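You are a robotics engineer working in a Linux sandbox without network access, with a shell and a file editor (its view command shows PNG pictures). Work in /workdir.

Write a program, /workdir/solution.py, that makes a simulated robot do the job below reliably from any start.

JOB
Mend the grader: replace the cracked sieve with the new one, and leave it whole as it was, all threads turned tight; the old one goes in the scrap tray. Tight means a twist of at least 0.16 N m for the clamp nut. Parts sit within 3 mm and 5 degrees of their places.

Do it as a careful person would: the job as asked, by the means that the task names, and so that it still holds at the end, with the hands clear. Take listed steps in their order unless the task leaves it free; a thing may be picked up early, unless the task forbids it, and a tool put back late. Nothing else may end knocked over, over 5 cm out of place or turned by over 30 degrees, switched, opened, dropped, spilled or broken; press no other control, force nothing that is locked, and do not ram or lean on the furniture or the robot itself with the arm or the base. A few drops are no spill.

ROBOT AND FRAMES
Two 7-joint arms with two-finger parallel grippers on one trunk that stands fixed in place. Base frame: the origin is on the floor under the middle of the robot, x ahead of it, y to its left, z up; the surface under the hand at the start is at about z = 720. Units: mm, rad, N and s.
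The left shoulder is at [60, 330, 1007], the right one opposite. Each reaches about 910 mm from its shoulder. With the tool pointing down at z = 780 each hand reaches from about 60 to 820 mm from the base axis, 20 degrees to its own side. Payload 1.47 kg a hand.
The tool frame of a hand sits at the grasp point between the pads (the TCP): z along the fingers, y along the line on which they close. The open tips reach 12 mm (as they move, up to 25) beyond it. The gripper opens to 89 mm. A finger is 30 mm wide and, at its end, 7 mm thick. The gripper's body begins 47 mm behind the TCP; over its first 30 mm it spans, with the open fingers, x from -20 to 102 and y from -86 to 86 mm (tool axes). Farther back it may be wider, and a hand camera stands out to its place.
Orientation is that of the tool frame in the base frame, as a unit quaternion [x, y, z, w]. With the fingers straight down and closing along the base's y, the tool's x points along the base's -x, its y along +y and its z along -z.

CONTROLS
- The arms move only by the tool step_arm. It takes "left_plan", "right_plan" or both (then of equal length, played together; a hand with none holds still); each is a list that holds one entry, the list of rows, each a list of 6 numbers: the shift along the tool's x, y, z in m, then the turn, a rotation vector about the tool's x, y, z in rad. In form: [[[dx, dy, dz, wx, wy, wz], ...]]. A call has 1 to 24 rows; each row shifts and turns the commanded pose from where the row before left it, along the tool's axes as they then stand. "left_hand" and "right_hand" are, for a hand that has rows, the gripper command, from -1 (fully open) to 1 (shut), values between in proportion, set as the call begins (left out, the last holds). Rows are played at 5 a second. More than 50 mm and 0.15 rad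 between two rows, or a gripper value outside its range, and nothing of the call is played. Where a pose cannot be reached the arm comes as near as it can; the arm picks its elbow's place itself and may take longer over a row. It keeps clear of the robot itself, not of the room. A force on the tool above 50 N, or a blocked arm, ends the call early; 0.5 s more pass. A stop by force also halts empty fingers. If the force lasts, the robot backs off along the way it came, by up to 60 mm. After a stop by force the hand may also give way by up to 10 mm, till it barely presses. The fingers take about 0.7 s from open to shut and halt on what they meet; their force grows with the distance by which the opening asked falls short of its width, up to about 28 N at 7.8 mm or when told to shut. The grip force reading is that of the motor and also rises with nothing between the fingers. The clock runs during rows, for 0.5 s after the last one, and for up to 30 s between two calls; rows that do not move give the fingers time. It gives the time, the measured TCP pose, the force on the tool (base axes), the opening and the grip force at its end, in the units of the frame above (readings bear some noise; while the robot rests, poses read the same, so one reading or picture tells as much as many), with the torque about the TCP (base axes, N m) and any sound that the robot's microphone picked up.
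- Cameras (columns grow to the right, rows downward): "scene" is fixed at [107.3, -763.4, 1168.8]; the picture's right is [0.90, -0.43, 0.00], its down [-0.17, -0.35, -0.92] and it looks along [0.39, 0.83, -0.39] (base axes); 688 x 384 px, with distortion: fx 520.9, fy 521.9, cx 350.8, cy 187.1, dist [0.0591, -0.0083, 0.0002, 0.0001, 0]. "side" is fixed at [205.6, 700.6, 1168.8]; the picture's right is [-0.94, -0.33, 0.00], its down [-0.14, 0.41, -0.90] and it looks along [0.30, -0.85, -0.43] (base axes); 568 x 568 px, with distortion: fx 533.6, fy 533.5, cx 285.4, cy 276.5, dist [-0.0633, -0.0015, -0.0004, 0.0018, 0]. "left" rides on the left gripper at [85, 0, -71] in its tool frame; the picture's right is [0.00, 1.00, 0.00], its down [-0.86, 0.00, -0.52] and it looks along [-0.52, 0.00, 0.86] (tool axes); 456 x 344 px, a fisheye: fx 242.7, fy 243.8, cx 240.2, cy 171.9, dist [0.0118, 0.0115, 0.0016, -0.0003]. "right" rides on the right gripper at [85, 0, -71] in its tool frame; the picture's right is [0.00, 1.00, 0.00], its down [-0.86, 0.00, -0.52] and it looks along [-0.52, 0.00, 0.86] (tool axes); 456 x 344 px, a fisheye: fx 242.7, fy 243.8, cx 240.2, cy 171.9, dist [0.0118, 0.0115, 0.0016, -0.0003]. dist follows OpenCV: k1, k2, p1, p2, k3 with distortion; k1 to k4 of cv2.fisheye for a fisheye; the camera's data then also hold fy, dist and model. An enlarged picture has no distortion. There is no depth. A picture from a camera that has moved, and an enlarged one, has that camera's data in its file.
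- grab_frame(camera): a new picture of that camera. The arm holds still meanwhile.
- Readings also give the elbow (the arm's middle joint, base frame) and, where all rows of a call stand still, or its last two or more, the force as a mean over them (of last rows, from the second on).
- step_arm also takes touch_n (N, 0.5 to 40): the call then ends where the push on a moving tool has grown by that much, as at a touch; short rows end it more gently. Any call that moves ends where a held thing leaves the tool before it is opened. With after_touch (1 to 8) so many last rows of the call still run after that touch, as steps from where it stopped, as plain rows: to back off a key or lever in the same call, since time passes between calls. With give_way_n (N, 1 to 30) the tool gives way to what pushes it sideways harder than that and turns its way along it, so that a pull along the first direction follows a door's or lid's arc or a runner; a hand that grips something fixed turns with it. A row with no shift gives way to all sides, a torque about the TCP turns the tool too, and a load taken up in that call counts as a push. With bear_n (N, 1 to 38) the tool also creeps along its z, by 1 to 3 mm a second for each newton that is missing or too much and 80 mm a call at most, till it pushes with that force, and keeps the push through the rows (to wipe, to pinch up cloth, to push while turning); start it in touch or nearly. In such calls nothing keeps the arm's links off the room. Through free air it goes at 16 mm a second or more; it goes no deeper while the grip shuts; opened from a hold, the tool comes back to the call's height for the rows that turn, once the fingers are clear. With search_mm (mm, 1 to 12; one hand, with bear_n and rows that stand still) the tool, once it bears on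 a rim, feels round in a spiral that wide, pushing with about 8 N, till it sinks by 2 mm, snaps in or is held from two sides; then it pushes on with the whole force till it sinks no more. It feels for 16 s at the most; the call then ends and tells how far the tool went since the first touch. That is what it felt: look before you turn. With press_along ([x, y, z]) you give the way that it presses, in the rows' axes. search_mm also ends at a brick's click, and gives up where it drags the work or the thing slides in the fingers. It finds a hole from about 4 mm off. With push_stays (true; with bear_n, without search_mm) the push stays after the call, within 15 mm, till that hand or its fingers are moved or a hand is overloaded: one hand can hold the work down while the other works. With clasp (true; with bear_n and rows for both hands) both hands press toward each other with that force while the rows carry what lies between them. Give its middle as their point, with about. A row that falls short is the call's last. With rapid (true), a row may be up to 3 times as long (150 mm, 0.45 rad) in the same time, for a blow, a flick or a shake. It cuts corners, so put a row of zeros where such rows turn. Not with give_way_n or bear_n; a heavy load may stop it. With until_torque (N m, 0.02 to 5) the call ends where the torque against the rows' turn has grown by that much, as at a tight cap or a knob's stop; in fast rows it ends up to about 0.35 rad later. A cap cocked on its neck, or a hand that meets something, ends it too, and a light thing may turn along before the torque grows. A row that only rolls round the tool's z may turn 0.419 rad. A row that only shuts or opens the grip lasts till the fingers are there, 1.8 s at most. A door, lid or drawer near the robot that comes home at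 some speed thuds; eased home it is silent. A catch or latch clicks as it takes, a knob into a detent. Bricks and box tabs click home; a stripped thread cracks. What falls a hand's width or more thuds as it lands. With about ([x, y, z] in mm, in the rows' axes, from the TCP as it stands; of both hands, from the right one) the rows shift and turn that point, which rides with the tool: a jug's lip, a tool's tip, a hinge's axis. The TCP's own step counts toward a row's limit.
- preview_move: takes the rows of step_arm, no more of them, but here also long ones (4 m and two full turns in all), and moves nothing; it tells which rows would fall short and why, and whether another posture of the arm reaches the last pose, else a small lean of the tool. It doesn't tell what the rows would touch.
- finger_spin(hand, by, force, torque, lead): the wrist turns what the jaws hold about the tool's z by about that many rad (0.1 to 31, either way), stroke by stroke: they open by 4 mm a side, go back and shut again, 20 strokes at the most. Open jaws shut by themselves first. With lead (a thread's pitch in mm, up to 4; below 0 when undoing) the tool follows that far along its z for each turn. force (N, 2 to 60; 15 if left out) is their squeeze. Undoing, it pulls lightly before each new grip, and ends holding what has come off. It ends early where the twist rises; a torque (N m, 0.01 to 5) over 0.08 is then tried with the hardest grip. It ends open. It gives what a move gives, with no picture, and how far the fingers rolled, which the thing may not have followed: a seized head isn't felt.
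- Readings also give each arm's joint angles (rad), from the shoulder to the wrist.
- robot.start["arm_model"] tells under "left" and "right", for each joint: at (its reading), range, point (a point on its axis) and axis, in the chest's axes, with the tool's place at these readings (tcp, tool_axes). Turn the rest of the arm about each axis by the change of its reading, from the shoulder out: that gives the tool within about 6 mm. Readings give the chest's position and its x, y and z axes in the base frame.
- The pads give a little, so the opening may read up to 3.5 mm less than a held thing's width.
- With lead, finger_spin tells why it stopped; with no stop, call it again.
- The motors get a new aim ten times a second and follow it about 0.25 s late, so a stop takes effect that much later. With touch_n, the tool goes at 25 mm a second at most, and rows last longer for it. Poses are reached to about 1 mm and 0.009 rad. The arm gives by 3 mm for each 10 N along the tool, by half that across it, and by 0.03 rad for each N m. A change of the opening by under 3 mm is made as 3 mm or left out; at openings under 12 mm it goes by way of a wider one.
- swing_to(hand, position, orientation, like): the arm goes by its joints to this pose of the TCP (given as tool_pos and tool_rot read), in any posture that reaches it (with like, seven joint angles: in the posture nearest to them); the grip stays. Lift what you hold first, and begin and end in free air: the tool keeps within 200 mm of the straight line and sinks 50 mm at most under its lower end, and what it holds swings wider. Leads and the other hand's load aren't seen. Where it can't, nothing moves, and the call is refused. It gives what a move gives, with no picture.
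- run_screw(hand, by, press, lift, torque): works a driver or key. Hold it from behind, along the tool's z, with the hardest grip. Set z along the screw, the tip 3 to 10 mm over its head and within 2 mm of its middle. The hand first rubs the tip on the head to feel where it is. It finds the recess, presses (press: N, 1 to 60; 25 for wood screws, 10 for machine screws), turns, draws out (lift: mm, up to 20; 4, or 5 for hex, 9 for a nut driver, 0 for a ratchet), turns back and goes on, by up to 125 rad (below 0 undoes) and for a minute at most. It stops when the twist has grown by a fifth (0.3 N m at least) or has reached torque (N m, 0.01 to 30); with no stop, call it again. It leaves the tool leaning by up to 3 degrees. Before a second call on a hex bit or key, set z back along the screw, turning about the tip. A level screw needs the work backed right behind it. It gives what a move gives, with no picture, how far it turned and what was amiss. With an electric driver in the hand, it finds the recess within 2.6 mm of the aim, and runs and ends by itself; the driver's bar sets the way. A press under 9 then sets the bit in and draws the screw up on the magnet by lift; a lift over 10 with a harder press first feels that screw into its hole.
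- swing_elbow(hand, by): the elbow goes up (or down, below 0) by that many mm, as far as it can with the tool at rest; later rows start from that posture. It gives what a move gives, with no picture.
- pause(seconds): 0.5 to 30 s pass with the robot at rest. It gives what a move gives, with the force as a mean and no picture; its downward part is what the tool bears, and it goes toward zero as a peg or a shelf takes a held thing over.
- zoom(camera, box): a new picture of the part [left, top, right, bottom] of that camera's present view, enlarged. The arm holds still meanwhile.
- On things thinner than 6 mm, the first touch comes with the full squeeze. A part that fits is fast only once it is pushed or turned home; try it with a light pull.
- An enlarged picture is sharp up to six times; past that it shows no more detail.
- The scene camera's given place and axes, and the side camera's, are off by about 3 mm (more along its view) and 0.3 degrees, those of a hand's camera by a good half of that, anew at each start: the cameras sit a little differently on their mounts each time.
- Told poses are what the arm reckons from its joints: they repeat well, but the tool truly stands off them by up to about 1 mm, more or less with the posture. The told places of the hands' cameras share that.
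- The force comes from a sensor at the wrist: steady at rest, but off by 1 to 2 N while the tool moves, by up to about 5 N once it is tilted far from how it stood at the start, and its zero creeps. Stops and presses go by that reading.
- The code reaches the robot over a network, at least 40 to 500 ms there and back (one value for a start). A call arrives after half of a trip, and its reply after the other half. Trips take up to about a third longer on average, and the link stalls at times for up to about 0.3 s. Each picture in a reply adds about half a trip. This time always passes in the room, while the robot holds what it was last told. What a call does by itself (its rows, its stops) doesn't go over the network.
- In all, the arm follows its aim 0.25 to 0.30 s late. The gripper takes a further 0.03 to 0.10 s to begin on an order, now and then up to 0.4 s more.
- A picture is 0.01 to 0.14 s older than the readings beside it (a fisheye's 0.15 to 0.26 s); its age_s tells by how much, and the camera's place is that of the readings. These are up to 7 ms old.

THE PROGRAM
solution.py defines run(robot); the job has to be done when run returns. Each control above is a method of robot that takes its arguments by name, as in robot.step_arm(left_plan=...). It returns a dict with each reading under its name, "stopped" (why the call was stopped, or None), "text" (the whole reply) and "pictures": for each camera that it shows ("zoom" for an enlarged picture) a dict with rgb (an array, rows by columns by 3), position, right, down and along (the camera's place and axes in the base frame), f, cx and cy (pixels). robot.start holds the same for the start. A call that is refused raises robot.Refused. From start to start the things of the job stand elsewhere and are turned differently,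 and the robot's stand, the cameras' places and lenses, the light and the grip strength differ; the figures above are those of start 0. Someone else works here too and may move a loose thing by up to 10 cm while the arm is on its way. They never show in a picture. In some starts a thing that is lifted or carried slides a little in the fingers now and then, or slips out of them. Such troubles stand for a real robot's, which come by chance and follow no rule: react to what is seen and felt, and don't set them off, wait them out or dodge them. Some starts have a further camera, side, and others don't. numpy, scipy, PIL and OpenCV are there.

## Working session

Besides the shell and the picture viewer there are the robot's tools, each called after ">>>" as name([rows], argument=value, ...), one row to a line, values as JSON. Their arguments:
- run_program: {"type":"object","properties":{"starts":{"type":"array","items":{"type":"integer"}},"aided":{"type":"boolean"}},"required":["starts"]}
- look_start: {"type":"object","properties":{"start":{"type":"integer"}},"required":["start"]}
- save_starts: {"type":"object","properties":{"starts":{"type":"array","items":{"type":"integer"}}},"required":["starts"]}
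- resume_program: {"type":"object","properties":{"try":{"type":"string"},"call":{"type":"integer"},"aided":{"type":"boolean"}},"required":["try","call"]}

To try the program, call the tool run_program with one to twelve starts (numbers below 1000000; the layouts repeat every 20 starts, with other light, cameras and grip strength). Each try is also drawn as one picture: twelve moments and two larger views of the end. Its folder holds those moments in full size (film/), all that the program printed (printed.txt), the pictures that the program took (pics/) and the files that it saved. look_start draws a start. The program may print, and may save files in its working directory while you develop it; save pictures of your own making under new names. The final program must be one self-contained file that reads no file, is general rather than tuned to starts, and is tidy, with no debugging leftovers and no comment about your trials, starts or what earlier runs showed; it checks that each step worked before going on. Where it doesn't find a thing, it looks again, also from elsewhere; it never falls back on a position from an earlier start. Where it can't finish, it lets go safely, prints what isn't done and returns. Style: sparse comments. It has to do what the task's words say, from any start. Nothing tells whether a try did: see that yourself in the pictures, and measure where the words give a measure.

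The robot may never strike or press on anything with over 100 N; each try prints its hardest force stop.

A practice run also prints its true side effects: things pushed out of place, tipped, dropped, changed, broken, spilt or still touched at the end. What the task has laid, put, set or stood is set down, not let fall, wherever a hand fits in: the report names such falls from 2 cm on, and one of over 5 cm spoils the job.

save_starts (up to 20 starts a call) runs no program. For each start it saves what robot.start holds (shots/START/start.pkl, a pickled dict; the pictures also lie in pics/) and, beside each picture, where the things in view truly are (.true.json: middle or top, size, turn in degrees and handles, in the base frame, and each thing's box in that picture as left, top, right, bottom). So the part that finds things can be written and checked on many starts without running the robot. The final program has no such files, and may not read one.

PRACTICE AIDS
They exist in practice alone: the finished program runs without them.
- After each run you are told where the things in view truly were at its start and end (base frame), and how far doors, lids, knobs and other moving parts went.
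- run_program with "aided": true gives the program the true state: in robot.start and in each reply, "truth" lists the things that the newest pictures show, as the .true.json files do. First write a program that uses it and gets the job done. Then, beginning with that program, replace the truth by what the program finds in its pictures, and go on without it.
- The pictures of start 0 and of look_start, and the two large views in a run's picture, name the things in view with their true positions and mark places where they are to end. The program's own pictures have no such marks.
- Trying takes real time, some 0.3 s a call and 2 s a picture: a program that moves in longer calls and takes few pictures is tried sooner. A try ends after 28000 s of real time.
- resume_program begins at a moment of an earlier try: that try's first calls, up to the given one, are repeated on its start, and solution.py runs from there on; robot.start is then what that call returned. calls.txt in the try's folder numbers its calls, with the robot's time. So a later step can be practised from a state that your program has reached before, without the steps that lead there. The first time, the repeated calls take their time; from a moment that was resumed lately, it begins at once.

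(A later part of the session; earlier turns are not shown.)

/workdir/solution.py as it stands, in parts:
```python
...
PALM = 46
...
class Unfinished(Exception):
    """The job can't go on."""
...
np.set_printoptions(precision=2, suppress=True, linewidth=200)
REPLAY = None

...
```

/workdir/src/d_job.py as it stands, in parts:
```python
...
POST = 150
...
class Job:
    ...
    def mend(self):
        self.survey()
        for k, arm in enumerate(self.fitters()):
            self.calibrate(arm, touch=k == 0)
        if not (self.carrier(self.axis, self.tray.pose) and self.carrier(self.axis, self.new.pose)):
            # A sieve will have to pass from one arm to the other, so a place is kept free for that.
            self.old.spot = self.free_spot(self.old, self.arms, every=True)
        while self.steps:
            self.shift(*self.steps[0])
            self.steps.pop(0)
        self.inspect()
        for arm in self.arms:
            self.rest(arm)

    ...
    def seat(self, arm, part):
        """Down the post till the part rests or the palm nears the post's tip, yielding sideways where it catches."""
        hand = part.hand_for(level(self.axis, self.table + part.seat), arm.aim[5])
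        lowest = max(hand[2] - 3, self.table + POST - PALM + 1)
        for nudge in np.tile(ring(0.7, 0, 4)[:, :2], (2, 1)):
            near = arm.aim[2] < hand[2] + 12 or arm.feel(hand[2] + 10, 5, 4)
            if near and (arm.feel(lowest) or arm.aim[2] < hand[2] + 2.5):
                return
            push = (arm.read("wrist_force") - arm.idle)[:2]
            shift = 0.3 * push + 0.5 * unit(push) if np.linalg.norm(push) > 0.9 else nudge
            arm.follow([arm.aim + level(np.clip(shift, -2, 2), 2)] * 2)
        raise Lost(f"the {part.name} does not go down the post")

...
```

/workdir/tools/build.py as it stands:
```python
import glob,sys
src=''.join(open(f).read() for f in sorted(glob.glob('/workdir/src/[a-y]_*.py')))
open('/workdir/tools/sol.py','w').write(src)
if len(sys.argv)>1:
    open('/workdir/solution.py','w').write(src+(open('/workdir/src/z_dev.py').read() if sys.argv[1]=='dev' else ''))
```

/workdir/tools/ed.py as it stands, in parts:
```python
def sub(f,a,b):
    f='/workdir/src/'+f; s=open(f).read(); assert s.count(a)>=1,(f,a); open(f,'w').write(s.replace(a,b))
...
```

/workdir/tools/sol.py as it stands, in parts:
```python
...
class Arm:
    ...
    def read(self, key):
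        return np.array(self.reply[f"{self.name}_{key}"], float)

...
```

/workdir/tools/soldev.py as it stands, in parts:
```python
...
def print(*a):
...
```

```bash
cd /workdir; cp src_041/solution_final.py solution.py; grep -v "^   #" runs/043_start3177/log.txt | cut -c1-170 | sed -n 1,400p | grep -n -E "==|hole_yaw|Look|YELLOW|RED" | sed -n 20,140p
```

```text
44: #130 best_fit RED [487.00 -10.00 720.10 | 0.0 0.0 31.5] -> [485.39 -11.22 719.90 | -0.1 -0.1 31.5] share 0.96
45: #130 best_fit RED [485.00 -12.00 720.10 | 0.0 0.0 31.5] -> [485.40 -11.22 719.90 | -0.1 -0.1 31.5] share 0.96
46: #130 hole_yaw 31.0 match 0.91
47:== #130 t254.1 hand_over ['cracked sieve']
48:== #130 t254.1 take ['right', 'lid', False]
55:== #140 t270.4 park ['right', 'lid']
60:== #151 t294.3 take ['right', 'cracked sieve', False]
62: #155 best_fit YELLOW [606.71 -100.25 788.10 | 0.0 0.0 0.0] -> [606.39 -100.04 787.74 | -0.0 -0.1 -0.0] share 0.98
63: #155 hole_yaw -91.0 match 0.70
65: #159 best_fit YELLOW [606.73 -100.50 788.10 | 0.0 0.0 -91.0] -> [606.47 -100.30 787.91 | -0.2 -0.2 -91.0] share 0.93
66: #159 hole_yaw -90.0 match 0.60
67:== #163 t322.2 park ['right', 'cracked sieve']
68: #166 best_fit YELLOW [475.73 -164.52 764.51 | 0.3 -0.0 -65.5] -> [475.76 -163.92 764.67 | 0.5 0.1 -65.5] share 0.95
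69: #166 hole_yaw -66.5 match 0.71
70: #172 seek YELLOW span 14 -> [478.00 -163.00 720.10 | 0.0 0.0 0.0] score 0.99
71: #172 best_fit YELLOW [478.00 -163.00 720.10 | 0.0 0.0 -66.5] -> [475.68 -164.77 720.19 | 0.0 -0.1 -66.5] share 0.94
72: #172 best_fit YELLOW [476.00 -165.00 720.10 | 0.0 0.0 -66.5] -> [475.68 -164.77 720.18 | 0.0 -0.1 -66.5] share 0.94
73: #172 hole_yaw -66.5 match 0.77
74:== #172 t337.2 take ['left', 'cracked sieve', False]
75: #179 seek YELLOW span 14 -> [469.68 -176.77 720.19 | 0.0 0.0 0.0] score 0.18
76: #179 best_fit YELLOW [469.68 -176.77 720.19 | 0.0 0.0 -66.5] -> [468.20 -172.99 720.64 | 1.2 -2.1 -66.5] share 0.19
77: #179 best_fit YELLOW [475.68 -164.77 720.19 | 0.0 -0.1 -66.5] -> [475.35 -162.50 720.31 | 0.6 -0.3 -66.5] share 0.13
78:Looking again: the cracked sieve is not where it was.
79:== #179 t353.1 let_go []
80:== #180 t355.9 find ['cracked sieve']
81: #183 seek YELLOW span 130 -> [469.68 -192.77 720.10 | 0.0 0.0 0.0] score 0.97
82: #185 seek YELLOW span 30 -> [469.68 -192.77 720.10 | 0.0 0.0 0.0] score 0.99
83: #185 fit_fallen YELLOW [469.68 -192.77 720.10 | 0.0 0.0 0.0] -> [469.22 -193.96 719.32 | -0.1 -0.3 0.0] share 0.79
84:== #185 t366.2 take ['left', 'cracked sieve', False]
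85: #189 seek YELLOW span 14 -> [471.22 -189.96 719.32 | 0.0 0.0 0.0] score 0.99
86: #189 best_fit YELLOW [471.22 -189.96 719.32 | 0.0 0.0 -66.5] -> [469.97 -191.78 719.13 | 0.0 -0.0 -66.5] share 0.96
87: #189 best_fit YELLOW [469.22 -193.96 719.32 | -0.1 -0.3 -66.5] -> [469.98 -191.76 719.12 | 0.1 -0.0 -66.5] share 0.96
88: #189 hole_yaw -65.5 match 0.78
89: #193 seek YELLOW span 14 -> [471.97 -189.78 719.13 | 0.0 0.0 0.0] score 0.97
90: #193 best_fit YELLOW [471.97 -189.78 719.13 | 0.0 0.0 -65.5] -> [469.69 -191.65 718.89 | 0.2 -0.1 -65.5] share 0.97
91: #193 best_fit YELLOW [469.97 -191.78 719.13 | 0.0 -0.0 -65.5] -> [469.68 -191.65 718.91 | 0.2 -0.1 -65.5] share 0.97
92: #193 hole_yaw -65.5 match 0.70
93:== #194 t387.2 scrap ['left', 'cracked sieve']
95: #199 best_fit YELLOW [559.98 173.11 769.80 | 0.1 0.0 -52.8] -> [559.22 174.67 770.00 | 0.0 -0.3 -52.8] share 1.00
96: #199 hole_yaw -52.8 match 0.69
98: #205 seek YELLOW span 14 -> [563.77 173.26 724.10 | 0.0 0.0 0.0] score 0.95
99: #205 best_fit YELLOW [563.77 173.26 724.10 | 0.0 0.0 -52.5] -> [561.65 172.81 723.05 | 0.2 -0.1 -52.5] share 0.80
100: #205 best_fit YELLOW [561.77 173.26 724.10 | 0.0 0.0 -52.5] -> [561.64 172.81 723.05 | 0.2 -0.0 -52.5] share 0.80
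101: #205 hole_yaw -52.5 match 0.78
102:== #205 t408.1 take ['right', 'new sieve', True]
103: #211 seek YELLOW span 14 -> [611.00 -299.00 720.00 | 0.0 0.0 0.0] score 1.00
104: #211 best_fit YELLOW [611.00 -299.00 720.00 | 0.0 0.0 0.0] -> [609.89 -300.01 720.16 | -0.1 0.0 -0.0] share 0.98
105: #211 best_fit YELLOW [611.00 -297.00 720.00 | 0.0 0.0 0.0] -> [609.89 -300.01 720.16 | -0.1 0.0 -0.0] share 0.98
106: #211 hole_yaw -29.0 match 0.88
107: #215 seek YELLOW span 14 -> [611.89 -300.01 720.16 | 0.0 0.0 0.0] score 0.98
108: #215 best_fit YELLOW [611.89 -300.01 720.16 | 0.0 0.0 -29.0] -> [609.78 -300.08 720.27 | -0.2 -0.1 -29.0] share 0.98
109: #215 best_fit YELLOW [609.89 -300.01 720.16 | -0.1 0.0 -29.0] -> [609.79 -300.09 720.27 | -0.2 -0.0 -29.0] share 0.98
110: #215 hole_yaw -29.5 match 0.85
111:== #216 t428.6 mount ['right', 'new sieve']
112: #219 best_fit YELLOW [606.35 -100.46 883.67 | -0.2 -0.2 -90.3] -> [606.73 -100.78 883.74 | -0.3 -0.2 -90.3] share 0.99
113: #219 hole_yaw -88.8 match 0.77
115:== #222 t441.9 seat ['right', 'new sieve']
116: #225 best_fit YELLOW [606.43 -100.75 792.44 | -0.2 0.1 -90.6] -> [606.47 -100.70 792.36 | -0.3 0.2 -90.6] share 0.94
117: #225 hole_yaw -89.6 match 0.73
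119: #228 best_fit YELLOW [606.41 -100.64 788.10 | 0.0 0.0 -89.6] -> [606.60 -100.12 788.04 | -0.1 0.1 -89.6] share 0.99
120: #228 hole_yaw -88.6 match 0.77
121:== #228 t450.6 take ['right', 'red sieve', True]
122: #233 seek RED span 14 -> [487.39 -11.22 719.90 | 0.0 0.0 0.0] score 0.99
123: #233 best_fit RED [487.39 -11.22 719.90 | 0.0 0.0 31.0] -> [485.41 -11.33 719.94 | -0.1 -0.1 31.0] share 0.94
124: #233 best_fit RED [485.39 -11.22 719.90 | -0.1 -0.1 31.0] -> [485.42 -11.33 719.91 | -0.1 -0.2 31.0] share 0.94
125: #233 hole_yaw 31.0 match 0.91
126: #237 seek RED span 14 -> [487.41 -11.33 719.94 | 0.0 0.0 0.0] score 0.99
127: #237 best_fit RED [487.41 -11.33 719.94 | 0.0 0.0 31.0] -> [485.45 -11.52 720.00 | -0.1 -0.2 31.0] share 0.95
128: #237 best_fit RED [485.41 -11.33 719.94 | -0.1 -0.1 31.0] -> [485.46 -11.53 719.99 | -0.1 -0.2 31.0] share 0.95
129: #237 hole_yaw 31.0 match 0.90
130:== #238 t467.7 mount ['right', 'red sieve']
131: #241 best_fit RED [606.69 -100.30 884.50 | -0.2 -0.1 17.6] -> [606.58 -100.38 884.46 | -0.2 -0.0 17.6] share 0.95
132: #241 hole_yaw 17.1 match 0.87
134:== #243 t479.1 seat ['right', 'red sieve']
135: #246 best_fit RED [606.82 -100.10 808.76 | 0.1 -0.1 17.1] -> [607.04 -100.11 809.15 | -0.0 -0.1 17.1] share 0.91
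136: #246 hole_yaw 11.6 match 0.74
137:== #247 t486.9 seat ['right', 'red sieve']
138: #249 best_fit RED [606.93 -99.76 809.05 | -0.1 -0.1 17.2] -> [606.86 -99.65 808.96 | -0.0 -0.1 17.2] share 0.89
139: #249 hole_yaw 17.2 match 0.74
141: #252 best_fit RED [606.64 -100.20 809.10 | 0.0 0.0 17.2] -> [606.80 -99.70 808.84 | 0.0 0.0 17.2] share 0.93
142: #252 hole_yaw 17.2 match 0.80
143:== #252 t493.3 take ['right', 'lid', True]
150:== #263 t513.8 mount ['right', 'lid']
153:== #269 t530.3 seat ['right', 'lid']
156:== #274 t538.0 take ['right', 'clamp nut', True]
161:== #284 t554.4 mount ['right', 'clamp nut']
164:== #289 t565.1 screw_on ['right']
165:== #334 t683.7 tighten ['right', 1.1, 0.3]
166:== #340 t694.7 tighten ['right', 0.25, 0.4]
167:== #346 t702.6 tighten ['right', 0.3, 0.25]
170:== #355 t712.4 inspect []
172: #358 seek YELLOW span 30 -> [563.65 172.81 720.10 | 0.0 0.0 0.0] score 0.98
```

View /workdir/runs/043_start3177/film.png

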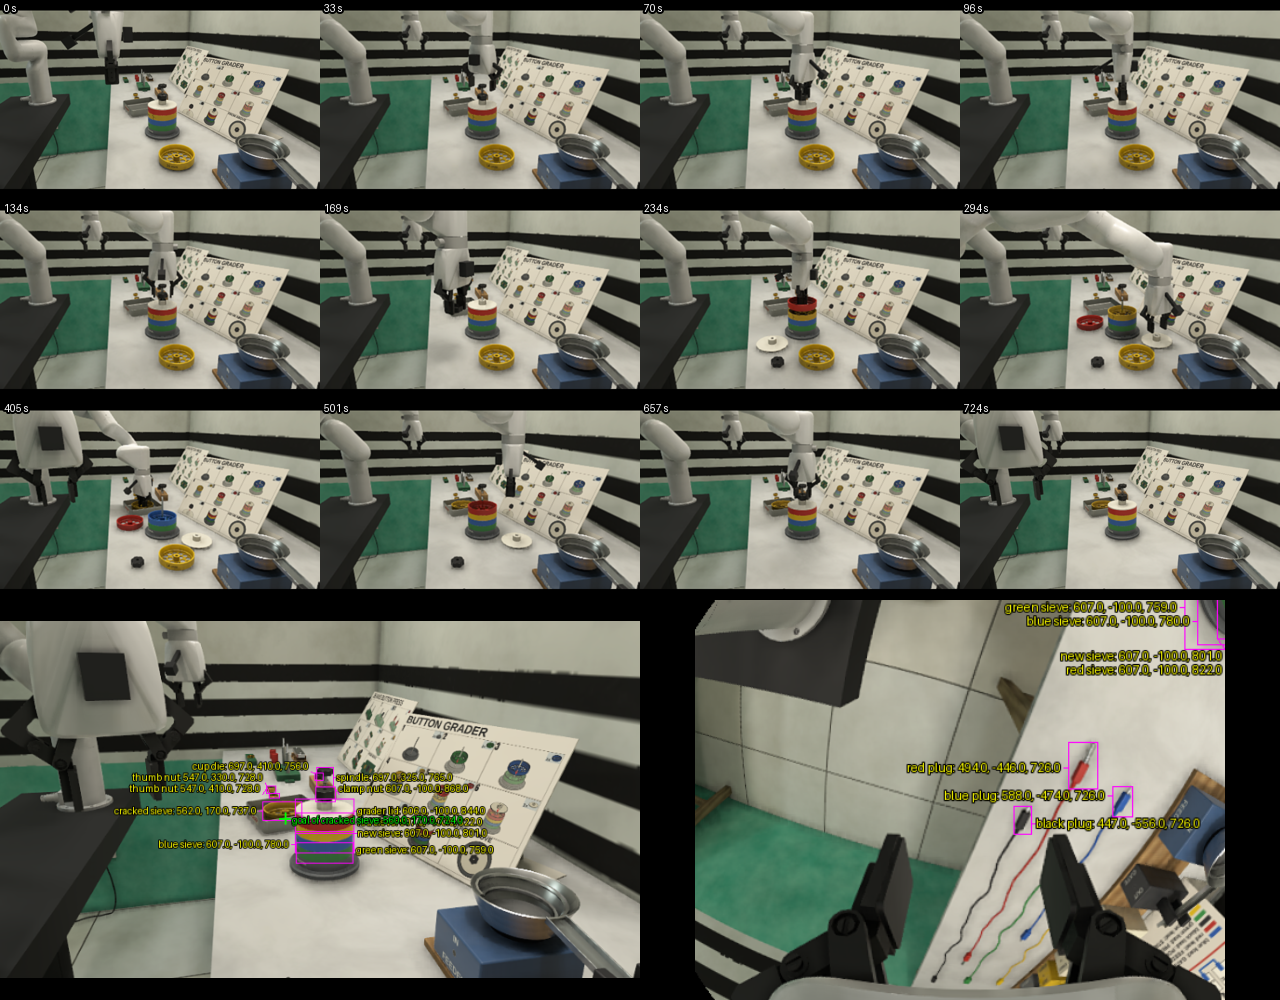

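```bash
cd /workdir; awk '/== #216/,/== #252/' runs/043_start3177/log.txt | cut -c1-260 | grep -v -E "seek|best_fit"
```

```text
== #216 t428.6 mount ['right', 'new sieve']
   #217 t431.3 r 10r {} p[609.2, -299.9, 920.4] F[-0.1, -0.3, -0.7] T0.0 o18.8 j-2.213  
   #218 t434.5 r 12r {} p[606.7, -100.4, 916.6] F[-0.1, -0.2, -0.8] T0.0 o18.8 j-0.806  
 #219 hole_yaw -88.8 match 0.77
 #219 fit BASE [606.73 -100.50 720.10 | 0.0 0.0 0.0] -> [606.50 -100.60 720.10 | -0.0 0.0 0.0] share 1.00
   #220 t436.4 r 3r {} p[606.4, -100.2, 916.5] F[0.0, -0.4, -0.5] T-0.01 o18.8 j-0.777  
   #221 t438.1 r 5r {} p[606.3, -100.1, 906.6] F[0.0, -0.3, -0.5] T0.0 o18.8 j-0.775  
   #222 t441.9 r 15r {'touch_n': 3} p[606.6, -99.9, 890.2] F[0.0, -0.3, -0.5] T-0.01 o18.8 j-0.773  
== #222 t441.9 seat ['right', 'new sieve']
   #223 t445.1 r 12r {'touch_n': 4} p[606.9, -99.8, 831.6] F[0.1, -0.2, -0.3] T0.0 o18.8 j-0.764  
   #224 t446.8 r 5r {'touch_n': 3} p[606.6, -100.4, 825.3] F[-0.1, -0.3, -0.4] T0.0 o18.8 j-0.764  
 #225 hole_yaw -89.6 match 0.73
   #226 t448.7 r 1r {'right_hand': 0.09909909909909909} p[606.7, -100.1, 825.3] F[0.1, -0.3, 0.2] T-0.01 o40.0 j-0.768  
   #227 t450.6 r 6r {} p[606.8, -100.4, 910.8] F[0.0, -0.3, 0.1] T-0.01 o40.0 j-0.777  
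 #228 fit BASE [606.50 -100.60 720.10 | 0.0 0.0 0.0] -> [606.41 -100.64 720.10 | -0.0 0.0 0.0] share 0.99
 #228 hole_yaw -88.6 match 0.77
== #228 t450.6 take ['right', 'red sieve', True]
   #229 t452.6 r 3r {} p[607.0, -100.7, 920.6] F[0.0, -0.2, 0.2] T-0.01 o40.0 j-0.778  
   #230 t456.5 r 16r {} p[485.1, -11.4, 920.1] F[0.2, -0.3, 0.2] T0.0 o40.0 j-2.152  
   #231 t458.9 r 8r {} p[485.5, -11.2, 784.8] F[0.1, -0.3, 0.3] T0.0 o40.0 j-2.079  
   #232 t460.0 r 1r {'right_hand': -0.08108108108108114} p[485.4, -11.2, 784.8] F[0.0, -0.3, 0.3] T0.0 o48.1 j-2.079  
 #233 hole_yaw 31.0 match 0.91
   #234 t461.9 r 3r {} p[485.4, -11.2, 784.8] F[-0.1, -0.2, 0.4] T0.0 o48.1 j-2.079  
   #235 t463.9 r 6r {'touch_n': 4} p[485.5, -11.6, 758.4] F[0.0, -0.2, 0.4] T0.0 o48.1 j-2.059  
   #236 t465.8 r 6r {'touch_n': 3} p[485.6, -11.5, 751.1] F[0.0, 0.0, 0.3] T0.0 o48.1 j-2.053  
 #237 hole_yaw 31.0 match 0.90
   #238 t467.7 r 1r {'right_hand': 1.0} p[485.5, -11.5, 751.2] F[0.1, 0.0, 0.3] T0.0 o19.1 j-2.053  
== #238 t467.7 mount ['right', 'red sieve']
   #239 t470.4 r 10r {} p[485.5, -11.3, 920.2] F[0.0, -0.2, -0.6] T-0.01 o19.1 j-2.155  
   #240 t473.2 r 10r {} p[606.8, -100.3, 915.7] F[0.0, -0.2, -0.6] T0.0 o19.1 j-2.159  
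 #241 hole_yaw 17.1 match 0.87
 #241 fit BASE [606.41 -100.64 720.10 | 0.0 0.0 0.0] -> [606.67 -100.34 720.10 | -0.0 -0.0 0.0] share 1.00
   #242 t475.4 r 5r {} p[606.7, -100.4, 905.5] F[0.0, -0.2, -0.5] T0.0 o19.1 j-2.157  
   #243 t479.1 r 15r {'touch_n': 3} p[606.8, -100.3, 888.9] F[0.1, -0.2, -0.4] T0.0 o19.1 j-2.152  
== #243 t479.1 seat ['right', 'red sieve']
   #244 t481.5 r 8r {'touch_n': 4} p[606.9, -100.4, 851.3] F[0.0, -0.2, -0.3] T0.01 o19.1 j-2.145  
   #245 t484.7 r 11r {'touch_n': 3} p[607.0, -100.2, 840.0] F[-0.2, 0.2, 0.5] T-0.01 o18.3 j-2.14 STOP 
 #246 hole_yaw 11.6 match 0.74
   #247 t486.9 r 5r {} p[606.7, -100.4, 848.2] F[0.2, 0.0, -0.6] T-0.01 o18.3 j-2.234  
== #247 t486.9 seat ['right', 'red sieve']
   #248 t489.6 r 10r {'touch_n': 3} p[606.9, -99.8, 839.9] F[0.1, -0.2, 0.6] T0.0 o18.3 j-2.229 STOP 
 #249 hole_yaw 17.2 match 0.74
   #250 t491.4 r 1r {'right_hand': 0.09909909909909909} p[606.9, -99.8, 839.9] F[0.2, -0.1, 0.3] T0.0 o40.0 j-2.229  
   #251 t493.3 r 6r {} p[606.3, -99.9, 910.0] F[0.1, 0.0, -0.1] T-0.01 o40.0 j-2.248  
 #252 fit BASE [606.67 -100.34 720.10 | 0.0 0.0 0.0] -> [606.64 -100.20 720.10 | -0.0 -0.0 -0.0] share 0.96
 #252 hole_yaw 17.2 match 0.80
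== #252 t493.3 take ['right', 'lid', True]
```

```bash
cd /workdir; for f in runs/0{2,3,4}*/log.txt; do python - "$f" <<'E'
import sys,re
t=open(sys.argv[1]).read().split('\n'); out=[]
cur=None;seq=[]
for l in t:
    if l.startswith('=='):
        if 'seat' in l: continue
        if cur and len(seq)>=2: out.append(f"{cur}:{'/'.join(seq)}")
        cur=l.split("'")[-2].split()[0] if ' mount ' in l else None; seq=[]
    elif 'hole_yaw' in l and cur: seq.append(l.split()[2])
if out: print(sys.argv[1].split('/')[1],*out)
E
done
```

```text
021_start10 new:-88.7/-90.3 red:-19.2/-17.9
021_start11 new:-91.9/-89.0/-90.0 red:-18.6/-22.0 red:-22.1/-17.2/-18.0
021_start2 new:-91.6/-90.1 red:-17.6/-18.6
021_start6 new:-91.3/-90.3 red:-18.0/-18.1
021_start8 new:-90.9/-95.9 new:-88.3/-92.0/-89.8 red:-18.2/-18.2
021_start9 new:-92.0/-89.9 red:-18.8/-18.2
023_start10 new:-93.9/-90.0/-91.0/-92.0 red:-17.7/-17.7/-16.7
023_start11 new:-88.8/-88.9/-88.9 red:-17.9/-18.0/-18.0
023_start12 new:-95.2/-90.7/-90.7/-90.7 red:-20.0/-17.0/-18.0/-19.0
023_start13 new:-89.1/-89.1/-89.1 red:-15.9/-16.9/-17.6/-18.6
023_start14 new:-81.1/-88.8/-87.1/-87.1 red:-18.1/-16.0/-18.7/-18.7
023_start15 new:-90.8/-91.6/-90.1/-89.1 red:17.0/16.0/16.0
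023_start16 new:-90.7/-90.1/-91.1 red:-17.8/-17.8/-17.8
023_start17 new:-90.9/-89.9/-88.9 red:-17.9/-18.9/-18.9
023_start18 new:-87.8/-89.8/-88.8 red:-18.2/-18.2/-18.2
023_start4 new:-90.9/-88.8/-87.8 red:-18.0/-17.1/-17.1
023_start7 new:-86.9/-91.1 new:-89.8/-89.8/-89.8 red:-18.2/-17.8/-17.8/-17.8
025_start20 new:-91.2/-91.1/-90.1 red:-20.0/-16.9/-18.9/-18.9
025_start21 new:-89.1/-89.2/-88.2 red:-16.9/-18.8/-17.8
025_start22 new:-92.1/-89.1/-90.1/-89.1 red:-18.8/-18.3/-18.3/-19.3
025_start23 new:-88.6/-88.6/-89.6 red:-17.9/-16.9/-16.9
025_start26 new:-92.1/-90.3/-90.3 red:-17.8/-17.9/-17.9
025_start28 new:-94.2/-90.0/-90.0/-91.0 red:-23.1/-18.2/-18.2/-18.2
025_start29 new:-91.7/-90.2/-89.2 red:-18.9/-18.0/-18.0
025_start31 new:-93.0/-91.0/-92.0 red:-18.0/-18.0/-18.0
025_start37 new:-88.0/-88.0/-87.0 red:-19.0/-18.0/-17.9/-17.9
025_start39 new:-89.8/-89.8/-90.8 red:-16.9/-23.0/-17.1/-17.1
025_start51 new:-88.9/-88.9/-89.9 red:-17.9/-18.0/-18.0
029_start103 new:-89.3/-87.8/-89.8 red:-17.1/-18.0/-18.0
029_start111 new:-91.1/-91.1/-91.1 red:-17.7/-18.7/-18.7
029_start124 new:-89.0/-89.0/-88.0 red:-16.9/-17.9/-17.9
029_start138 new:-91.0/-92.0/-92.0 red:-17.7/-17.7/-17.7
029_start147 new:-87.8/-92.1/-90.1/-89.1 red:-17.6/-17.4/-17.4
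029_start152 new:-89.9/-90.9/-91.9 red:-18.0/-18.0/-19.0
029_start166 new:-89.1/-89.2/-90.2 red:-17.0/-17.0/-18.0
029_start179 new:-91.0/-90.0/-91.0 red:-28.1/-17.0/-18.7/-18.7
029_start194 new:-89.8/-88.3/-87.3 red:-17.9/-17.9/-17.9
029_start200 new:-88.1/-89.1/-88.1 red:-18.0/-18.6/-18.6
029_start25 new:-90.2/-89.2/-90.2 red:-18.1/-19.0/-20.0
029_start45 new:-90.8/-91.8/-90.8 red:-19.1/-18.0/-19.0
030_start301 new:-86.1/-89.0/-88.0/-87.0 red:-17.0/-18.1/-18.1
030_start302 new:-91.7/-90.3/-91.3 red:-17.7/-17.7/-18.7
030_start308 new:-94.0/-91.1/-90.1/-91.1 red:-18.0/-18.0/-18.0
030_start309 new:-87.9/-90.9/-89.9/-90.9 red:-18.1/-17.9/-17.9
030_start310 new:-89.1/-89.1/-90.1 red:-18.2/-18.2/-18.2
030_start313 new:-90.1/-91.1/-90.1 red:-18.3/-17.8/-17.8/-17.8
030_start315 new:-91.0/-91.1/-91.1/-90.1 red:17.0/17.0/16.0
030_start317 new:-89.9/-90.2/-89.2 red:-21.9/-18.1/-18.1/-19.1
030_start331 new:-90.6/-90.6/-89.6 red:-19.2/-17.1/-18.1
030_start339 new:-87.6/-89.9/-90.9 red:-18.2/-18.0/-18.0
030_start347 new:-87.1/-87.7/-87.7 red:-16.9/-19.2/-22.8/-18.3/-17.3
032_start310 new:-89.3/-89.3/-90.3 red:-17.8/-17.8/-17.8
033_start310 new:-89.0/-88.0/-89.0 red:-18.2/-18.3/-18.3
034_start313 new:-89.0/-91.1/-91.1 red:-18.1/-17.7/-17.7/-17.7
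034_start316 new:-89.7/-88.2/-89.2 red:-18.3/-18.3/-18.3
034_start400 new:-89.9/-89.9/-88.9 red:-19.2/-17.9/-18.1/-18.1
034_start403 new:-86.0/-88.0/-89.0 red:-17.9/-16.9/-16.9
034_start404 new:-87.7/-87.9/-86.9 red:-16.3/-16.4/-16.4
034_start405 new:-90.1/-88.0/-89.0 red:-17.8/-18.3/-19.3
034_start406 new:-91.0/-90.1/-91.1 red:-18.0/-18.0/-18.0
034_start411 new:-89.2/-91.2/-90.2 red:-17.1/-19.0/-19.0
034_start412 new:-89.8/-87.9/-88.9 red:-18.0/-18.0/-19.0
034_start414 new:-89.9/-92.1/-91.1 red:-17.8/-17.8/-17.8
034_start418 new:-91.2/-90.3/-91.3 red:16.8/16.8/16.8
034_start419 new:-90.8/-90.8/-91.8 red:-17.8/-17.8/-17.8
043_start3177 new:-88.8/-89.6/-88.6 red:17.1/11.6/17.2/17.2
```

```bash
cd /workdir; for r in 025_start39 030_start347 021_start11 021_start8; do echo $r; awk '/ mount .*(red|new) sieve/{p=1} / take /{p=0} p' runs/$r/log.txt | grep -E "hole_yaw|touch_n|==" | cut -c1-150 | tail -14; done; echo; python - <<'E'
import glob,re,collections
# opening before / after the touch that seats the red sieve and the lid
for part in ('red sieve','lid'):
    rows=[]
    for f in sorted(glob.glob('/workdir/runs/0[2-4]*/log.txt')):
        t=open(f).read().split('\n')
        for i,l in enumerate(t):
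            if l.startswith('==') and ' seat ' in l and part in l:
                o=[]; j=i-1
                while j>0 and not t[j].startswith('   #'): j-=1
                seq=[t[j]]; j=i+1
                while j<len(t) and t[j].startswith('   #') and '_hand' not in t[j]: seq.append(t[j]); j+=1
                o=[float(re.search(r' o([\d.]+)',s).group(1)) for s in seq if re.search(r' o([\d.]+)',s)]
                if len(o)>1: rows.append((round(o[0]-o[-1],1),o[0]))
    print(part,collections.Counter(r[0] for r in rows),sorted(collections.Counter(r[1] for r in rows).items()))
E
```

```text
025_start39
== #222 t406.7 mount ['left', 'red sieve']
== #223 t408.2 let_go []
== #225 t411.3 find ['red sieve']
== #236 t425.6 mount ['left', 'red sieve']
 #239 hole_yaw -16.9 match 0.86
   #242 t438.7 l 15r {'touch_n': 3} p[506.9, -49.8, 887.4] F[-0.2, -0.3, -0.2] T0.01 o18.7 j-1.991  
== #242 t438.7 seat ['left', 'red sieve']
   #243 t440.9 l 8r {'touch_n': 4} p[507.1, -50.1, 849.6] F[-0.1, -0.6, -0.4] T0.0 o18.7 j-1.972  
   #244 t443.6 l 11r {'touch_n': 3} p[507.2, -50.2, 840.4] F[0.1, -0.2, 0.7] T0.01 o18.7 j-1.967 STOP 
 #245 hole_yaw -23.0 match 0.76
== #246 t445.4 seat ['left', 'red sieve']
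   #247 t447.9 l 10r {'touch_n': 3} p[507.3, -50.3, 840.0] F[0.1, -0.2, 0.5] T0.01 o18.7 j-1.887 STOP 
 #248 hole_yaw -17.1 match 0.75
 #251 hole_yaw -17.1 match 0.78
030_start347
 #184 hole_yaw -87.7 match 0.75
 #187 hole_yaw -87.7 match 0.78
== #199 t381.6 mount ['left', 'red sieve']
 #203 hole_yaw -16.9 match 0.85
   #206 t397.2 l 15r {'touch_n': 3} p[508.7, -1.4, 900.5] F[0.7, -0.3, -0.7] T0.01 o19.1 j-2.436 STOP 
 #209 hole_yaw -19.2 match 0.86
   #212 t405.0 l 15r {'touch_n': 3} p[508.8, -1.4, 900.7] F[0.7, -0.5, -0.7] T0.01 o19.1 j-2.424 STOP 
== #213 t412.5 seat ['left', 'red sieve']
   #214 t413.8 l 4r {'touch_n': 3} p[508.1, -1.4, 841.3] F[1.0, -0.1, 0.0] T0.02 o18.3 j-2.466 STOP 
 #215 hole_yaw -22.8 match 0.75
== #216 t415.6 seat ['left', 'red sieve']
   #217 t418.1 l 11r {'touch_n': 3} p[508.2, -1.4, 841.4] F[0.4, 0.1, -0.3] T0.01 o18.3 j-2.398 STOP 
 #218 hole_yaw -18.3 match 0.74
 #221 hole_yaw -17.3 match 0.78
021_start11
 #216 hole_yaw -18.6 match 0.86
   #218 t465.8 l 15r {'touch_n': 3} p[507.0, -0.4, 889.0] F[0.3, -0.1, -0.9] T0.0 o19.2 j-2.796  
== #218 t465.8 seat ['left', 'red sieve']
   #219 t468.4 l 8r {'touch_n': 4} p[507.2, -0.4, 851.5] F[0.0, 0.0, -0.3] T0.0 o19.2 j-2.819  
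   #220 t471.6 l 11r {'touch_n': 3} p[507.3, -0.4, 840.7] F[0.3, -0.3, 0.4] T-0.01 o18.5 j-2.826 STOP 
 #223 hole_yaw -22.0 match 0.77
== #233 t494.6 mount ['left', 'red sieve']
 #235 hole_yaw -22.1 match 0.87
 #237 hole_yaw -17.2 match 0.87
   #240 t507.2 l 15r {'touch_n': 3} p[507.4, -0.1, 887.6] F[0.1, -0.3, -0.6] T0.0 o18.5 j-2.684  
== #240 t507.2 seat ['left', 'red sieve']
   #241 t509.8 l 8r {'touch_n': 4} p[507.4, 0.2, 850.4] F[0.1, 0.1, -0.4] T-0.01 o18.5 j-2.707  
   #242 t513.0 l 11r {'touch_n': 3} p[507.4, 0.2, 840.1] F[-0.4, -0.2, 0.8] T-0.01 o18.5 j-2.714 STOP 
 #245 hole_yaw -18.0 match 0.77
021_start8
 #216 hole_yaw -88.3 match 0.80
 #218 hole_yaw -92.0 match 0.80
   #221 t463.0 l 15r {'touch_n': 3} p[506.7, 50.0, 894.5] F[0.2, -0.3, -0.4] T0.0 o18.8 j-2.63  
== #221 t463.0 seat ['left', 'new sieve']
   #222 t466.3 l 12r {'touch_n': 4} p[506.2, 49.5, 835.6] F[0.4, 0.0, 0.0] T0.0 o18.8 j-2.683  
   #223 t469.0 l 9r {'touch_n': 3} p[505.8, 49.4, 825.7] F[-0.1, -0.1, 0.1] T0.0 o18.8 j-2.693  
 #226 hole_yaw -89.8 match 0.79
== #236 t489.4 mount ['left', 'red sieve']
 #239 hole_yaw -18.2 match 0.87
   #241 t501.2 l 14r {'touch_n': 3} p[505.9, 49.8, 888.0] F[-0.1, -0.1, -0.1] T0.0 o18.8 j-1.904  
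== #241 t501.2 seat ['left', 'red sieve']
   #242 t503.7 l 8r {'touch_n': 4} p[506.0, 49.7, 850.4] F[0.0, -0.2, -0.4] T0.0 o18.8 j-1.864  
   #243 t506.9 l 11r {'touch_n': 3} p[505.6, 48.9, 840.1] F[0.0, 0.4, 0.9] T0.02 o18.8 j-1.85 STOP 
 #246 hole_yaw -18.2 match 0.79

red sieve Counter({0.0: 68, 0.7: 1, 0.4: 1, 0.8: 1}) [(18.3, 13), (18.4, 10), (18.5, 14), (18.7, 3), (18.8, 9), (18.9, 4), (19.1, 2), (19.2, 5), (19.3, 1), (19.5, 2), (19.6, 4), (19.8, 1), (19.9, 2), (20.1, 1)]
lid Counter({0.0: 65}) [(28.3, 3), (28.5, 2), (28.7, 4), (28.8, 17), (28.9, 7), (29.1, 5), (29.2, 9), (29.3, 4), (29.4, 1), (29.5, 4), (29.6, 5), (29.7, 3), (30.0, 1)]
```

```bash
cd /workdir; cat > tools/e1.py <<'E'
import sys; sys.path.insert(0,'/workdir/tools')
from ed import *
f='d_job.py'
sub(f,'''        """Down the post till the part rests or the palm nears the post's tip, yielding sideways where it catches."""''',
'''        """Down the post to a hair over the seat, so as not to turn the sieve below, yielding where it catches."""''')
sub(f,'lowest = max(hand[2] - 3, self.table + POST - PALM + 1)','lowest = max(hand[2] + 0.8, self.table + POST - PALM + 1)')
E
python tools/e1.py; python tools/build.py dev; sed -i 's/        if not (self.carrier(self.axis, self.tray.pose) and self.carrier(self.axis, self.new.pose)):/        if False:/; s|^REPLAY = None|REPLAY = ("/workdir/runs/043_start3177", 244)|' solution.py
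cat >> solution.py <<'E'


_shift = Job.shift


def _cut(self, part, goal):
    if part is self.nut and goal == "post":
        raise Unfinished("end of the test")
    return _shift(self, part, goal)


Job.shift = _cut
_print0 = _print
_print = lambda line: _print0(line) if SPY.n > 240 and ("#" not in line or "hole" in line or "touch_n" in line or "==" in line) else None
E
sed -n 243,247p runs/043_start3177/calls.txt
```

```text
243 479.1 s step_arm
244 481.5 s step_arm
245 484.7 s step_arm
246 484.9 s zoom
247 486.9 s step_arm
```

>>> resume_program(try="043_start3177", call=244)

```text
start 3177: the program ran to its end; ended at 554 s after 31 calls; force stops 0; side effects: none; picture: runs/044_start3177/film.png
truly, at the start (base frame, mm): green sieve middle [607.0, -100.0, 759.0], turned -90.0 degrees; blue sieve middle [607.0, -100.0, 780.0], turned -90.0 degrees; new sieve middle [610.0, -300.0, 733.0], turned -29.0 degrees; red sieve middle [607.0, -100.0, 822.0], turned -90.0 degrees; grader lid middle [607.0, -100.0, 844.0], turned -90.0 degrees; clamp nut middle [607.0, -100.0, 869.0], turned -90.0 degrees; cracked sieve middle [607.0, -100.0, 801.0], turned -90.0 degrees; scrap tray top [560.0, 170.0, 724.0], turned -77.0 degrees; red plug middle [494.0, -446.0, 726.0], turned 0.0 degrees; blue plug middle [588.0, -474.0, 726.0], turned 0.0 degrees; black plug middle [447.0, -556.0, 726.0], turned 0.0 degrees; grader base middle [607.0, -100.0, 795.0], turned -90.0 degrees; scrap tray middle [560.0, 170.0, 737.0], turned -77.0 degrees
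truly, at the end (base frame, mm): green sieve middle [607.0, -100.0, 759.0], turned -90.0 degrees; blue sieve middle [607.0, -100.0, 780.0], turned -90.0 degrees; new sieve middle [607.0, -100.0, 801.0], turned -89.0 degrees; red sieve middle [607.0, -100.0, 822.0], turned -91.0 degrees; grader lid middle [607.0, -100.0, 844.0], turned -91.0 degrees; clamp nut middle [489.0, -299.0, 730.0], turned -104.0 degrees; cracked sieve middle [562.0, 170.0, 737.0], turned -52.0 degrees; scrap tray top [560.0, 170.0, 724.0], turned -77.0 degrees; grader base middle [607.0, -100.0, 795.0], turned -90.0 degrees; leaflet middle [885.0, -68.0, 853.0], turned -71.0 degrees; scrap tray middle [560.0, 170.0, 737.0], turned -77.0 degrees; thumb nut middle [547.0, 410.0, 728.0], turned -90.0 degrees; thumb nut middle [547.0, 330.0, 728.0], turned -90.0 degrees; red plug middle [494.0, -446.0, 726.0], turned 0.0 degrees; blue plug middle [588.0, -474.0, 726.0], turned 0.0 degrees; spindle middle [697.0, 325.0, 765.0], turned -90.0 degrees
 #241 hole_yaw 17.1 match 0.87
   #243 t479.1 r 15r {'touch_n': 3} p[606.8, -100.3, 888.9] F[0.1, -0.2, -0.4] T0.0 o19.1 j-2.152  
== #243 t479.1 seat ['right', 'red sieve']
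   #244 t481.5 r 8r {'touch_n': 4} p[606.9, -100.4, 851.3] F[0.0, -0.2, -0.3] T0.01 o19.1 j-2.145  
   #245 t499.9 r 8r {'touch_n': 3} p[606.9, -100.1, 842.6] F[0.2, -0.1, -0.6] T0.0 o18.3 j-2.142  
 #246 hole_yaw 13.1 match 0.76
== #247 t502.0 seat ['right', 'red sieve']
   #248 t504.1 r 7r {'touch_n': 3} p[606.7, -100.1, 842.0] F[0.1, 0.0, -0.6] T-0.01 o18.3 j-2.208  
 #249 hole_yaw 17.2 match 0.75
 #252 hole_yaw 16.7 match 0.79
== #252 t507.6 take ['right', 'lid', True]
   #260 t524.5 r 5r {'touch_n': 4} p[713.6, -201.1, 763.3] F[0.2, 0.0, 0.0] T-0.01 o58.0 j1.26  
   #261 t526.5 r 6r {'touch_n': 3} p[713.3, -201.2, 756.1] F[0.2, 0.1, 0.1] T-0.01 o58.0 j1.258  
== #263 t528.4 mount ['right', 'lid']
   #269 t544.8 r 15r {'touch_n': 3} p[607.3, -100.2, 893.5] F[0.1, 0.0, -0.5] T-0.01 o29.6 j-2.149  
== #269 t544.8 seat ['right', 'lid']
   #270 t546.4 r 4r {'touch_n': 4} p[606.5, -99.8, 877.1] F[0.2, -0.2, -0.6] T0.0 o29.6 j-2.143  
   #271 t548.7 r 8r {'touch_n': 3} p[606.6, -99.8, 868.3] F[0.2, 0.1, -0.5] T0.0 o29.6 j-2.142  
Stopped: end of the test.
Not done: clamp nut to the post
== #274 t551.8 let_go []
```

```bash
cd /workdir; python tools/build.py final; awk 'length>120' solution.py | wc -l; python -m pyflakes solution.py 2>&1 | head; python -c "import ast;ast.parse(open('solution.py').read())"; diff src_041/solution_final.py solution.py
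```

```text
0
python3.13: No module named pyflakes
690a691,693
>         if not (self.carrier(self.axis, self.tray.pose) and self.carrier(self.axis, self.new.pose)):
>             # A sieve will have to pass from one arm to the other, so a place is kept free for that.
>             self.old.spot = self.free_spot(self.old, self.arms, every=True)
846,848c849,851
<     def plan_spots(self):
<         """Places for the parts that have yet to come off, the largest first."""
<         waiting = [part for part in (self.lid, self.red, self.nut) if (part, "table") in self.steps]
---
>     def plan_spots(self, moving):
>         """Places for this part and those that have yet to come off, the largest first."""
>         waiting = [part for part in (self.lid, self.red, self.nut) if part is moving or (part, "table") in self.steps]
854,855c857,858
<     def clearance(self, part):
<         """How far each place on the table is from anything but this part."""
---
>     def clearance(self, *ignored):
>         """How far each place on the table is from anything but these parts."""
859c862
<                 if other is not part and place is not None:
---
>                 if other not in ignored and place is not None:
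863c866
<     def free_spot(self, part, arms, every=False):
---
>     def free_spot(self, part, arms, every=False, without=None):
865c868
<         room = self.clearance(part)
---
>         room = self.clearance(part, without)
978c981
<         """Bring a part to the table, the tray or the post, finding it again whenever it gets away."""
---
>         """Bring a part to the table, the side, the tray or the post, finding it again whenever it gets away."""
988,990c991,993
<                 if goal == "table":
<                     self.plan_spots()
<                 arm = self.carrier(part.pose, {"table": part.spot, "tray": self.tray.pose, "post": self.axis}[goal])
---
>                 if goal in ("table", "side"):
>                     self.plan_spots(part)
>                 arm = self.carrier(part.pose, {"tray": self.tray.pose, "post": self.axis}.get(goal, part.spot))
995,997c998
<                 if goal == "table":
<                     self.park(arm, part)
<                 elif goal == "tray":
---
>                 if goal == "tray":
998a1000,1001
>                 elif goal != "post":
>                     return self.park(arm, part)
1011a1015
>         """Set a part down where both arms reach it, after moving aside what takes up that room."""
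1015c1019,1028
<         part.spot = self.free_spot(part, self.arms, every=True)
---
>         for other in [part] + [p for p in self.parts[:3] if not p.on_post]:
>             with suppress(Unfinished):
>                 part.spot = self.free_spot(part, self.arms, every=True, without=other)
>                 if other is not part:
>                     self.plan_spots(other)
>                 break
>         else:
>             raise Unfinished(f"there is no room to hand the {part.name} over")
>         if other is not part:
>             self.shift(other, "side")
1209c1222
<         """Down the post till the part rests or the palm nears the post's tip, yielding sideways where it catches."""
---
>         """Down the post to a hair over the seat, so as not to turn the sieve below, yielding where it catches."""
1211c1224
<         lowest = max(hand[2] - 3, self.table + POST - PALM + 1)
---
>         lowest = max(hand[2] + 0.8, self.table + POST - PALM + 1)
```

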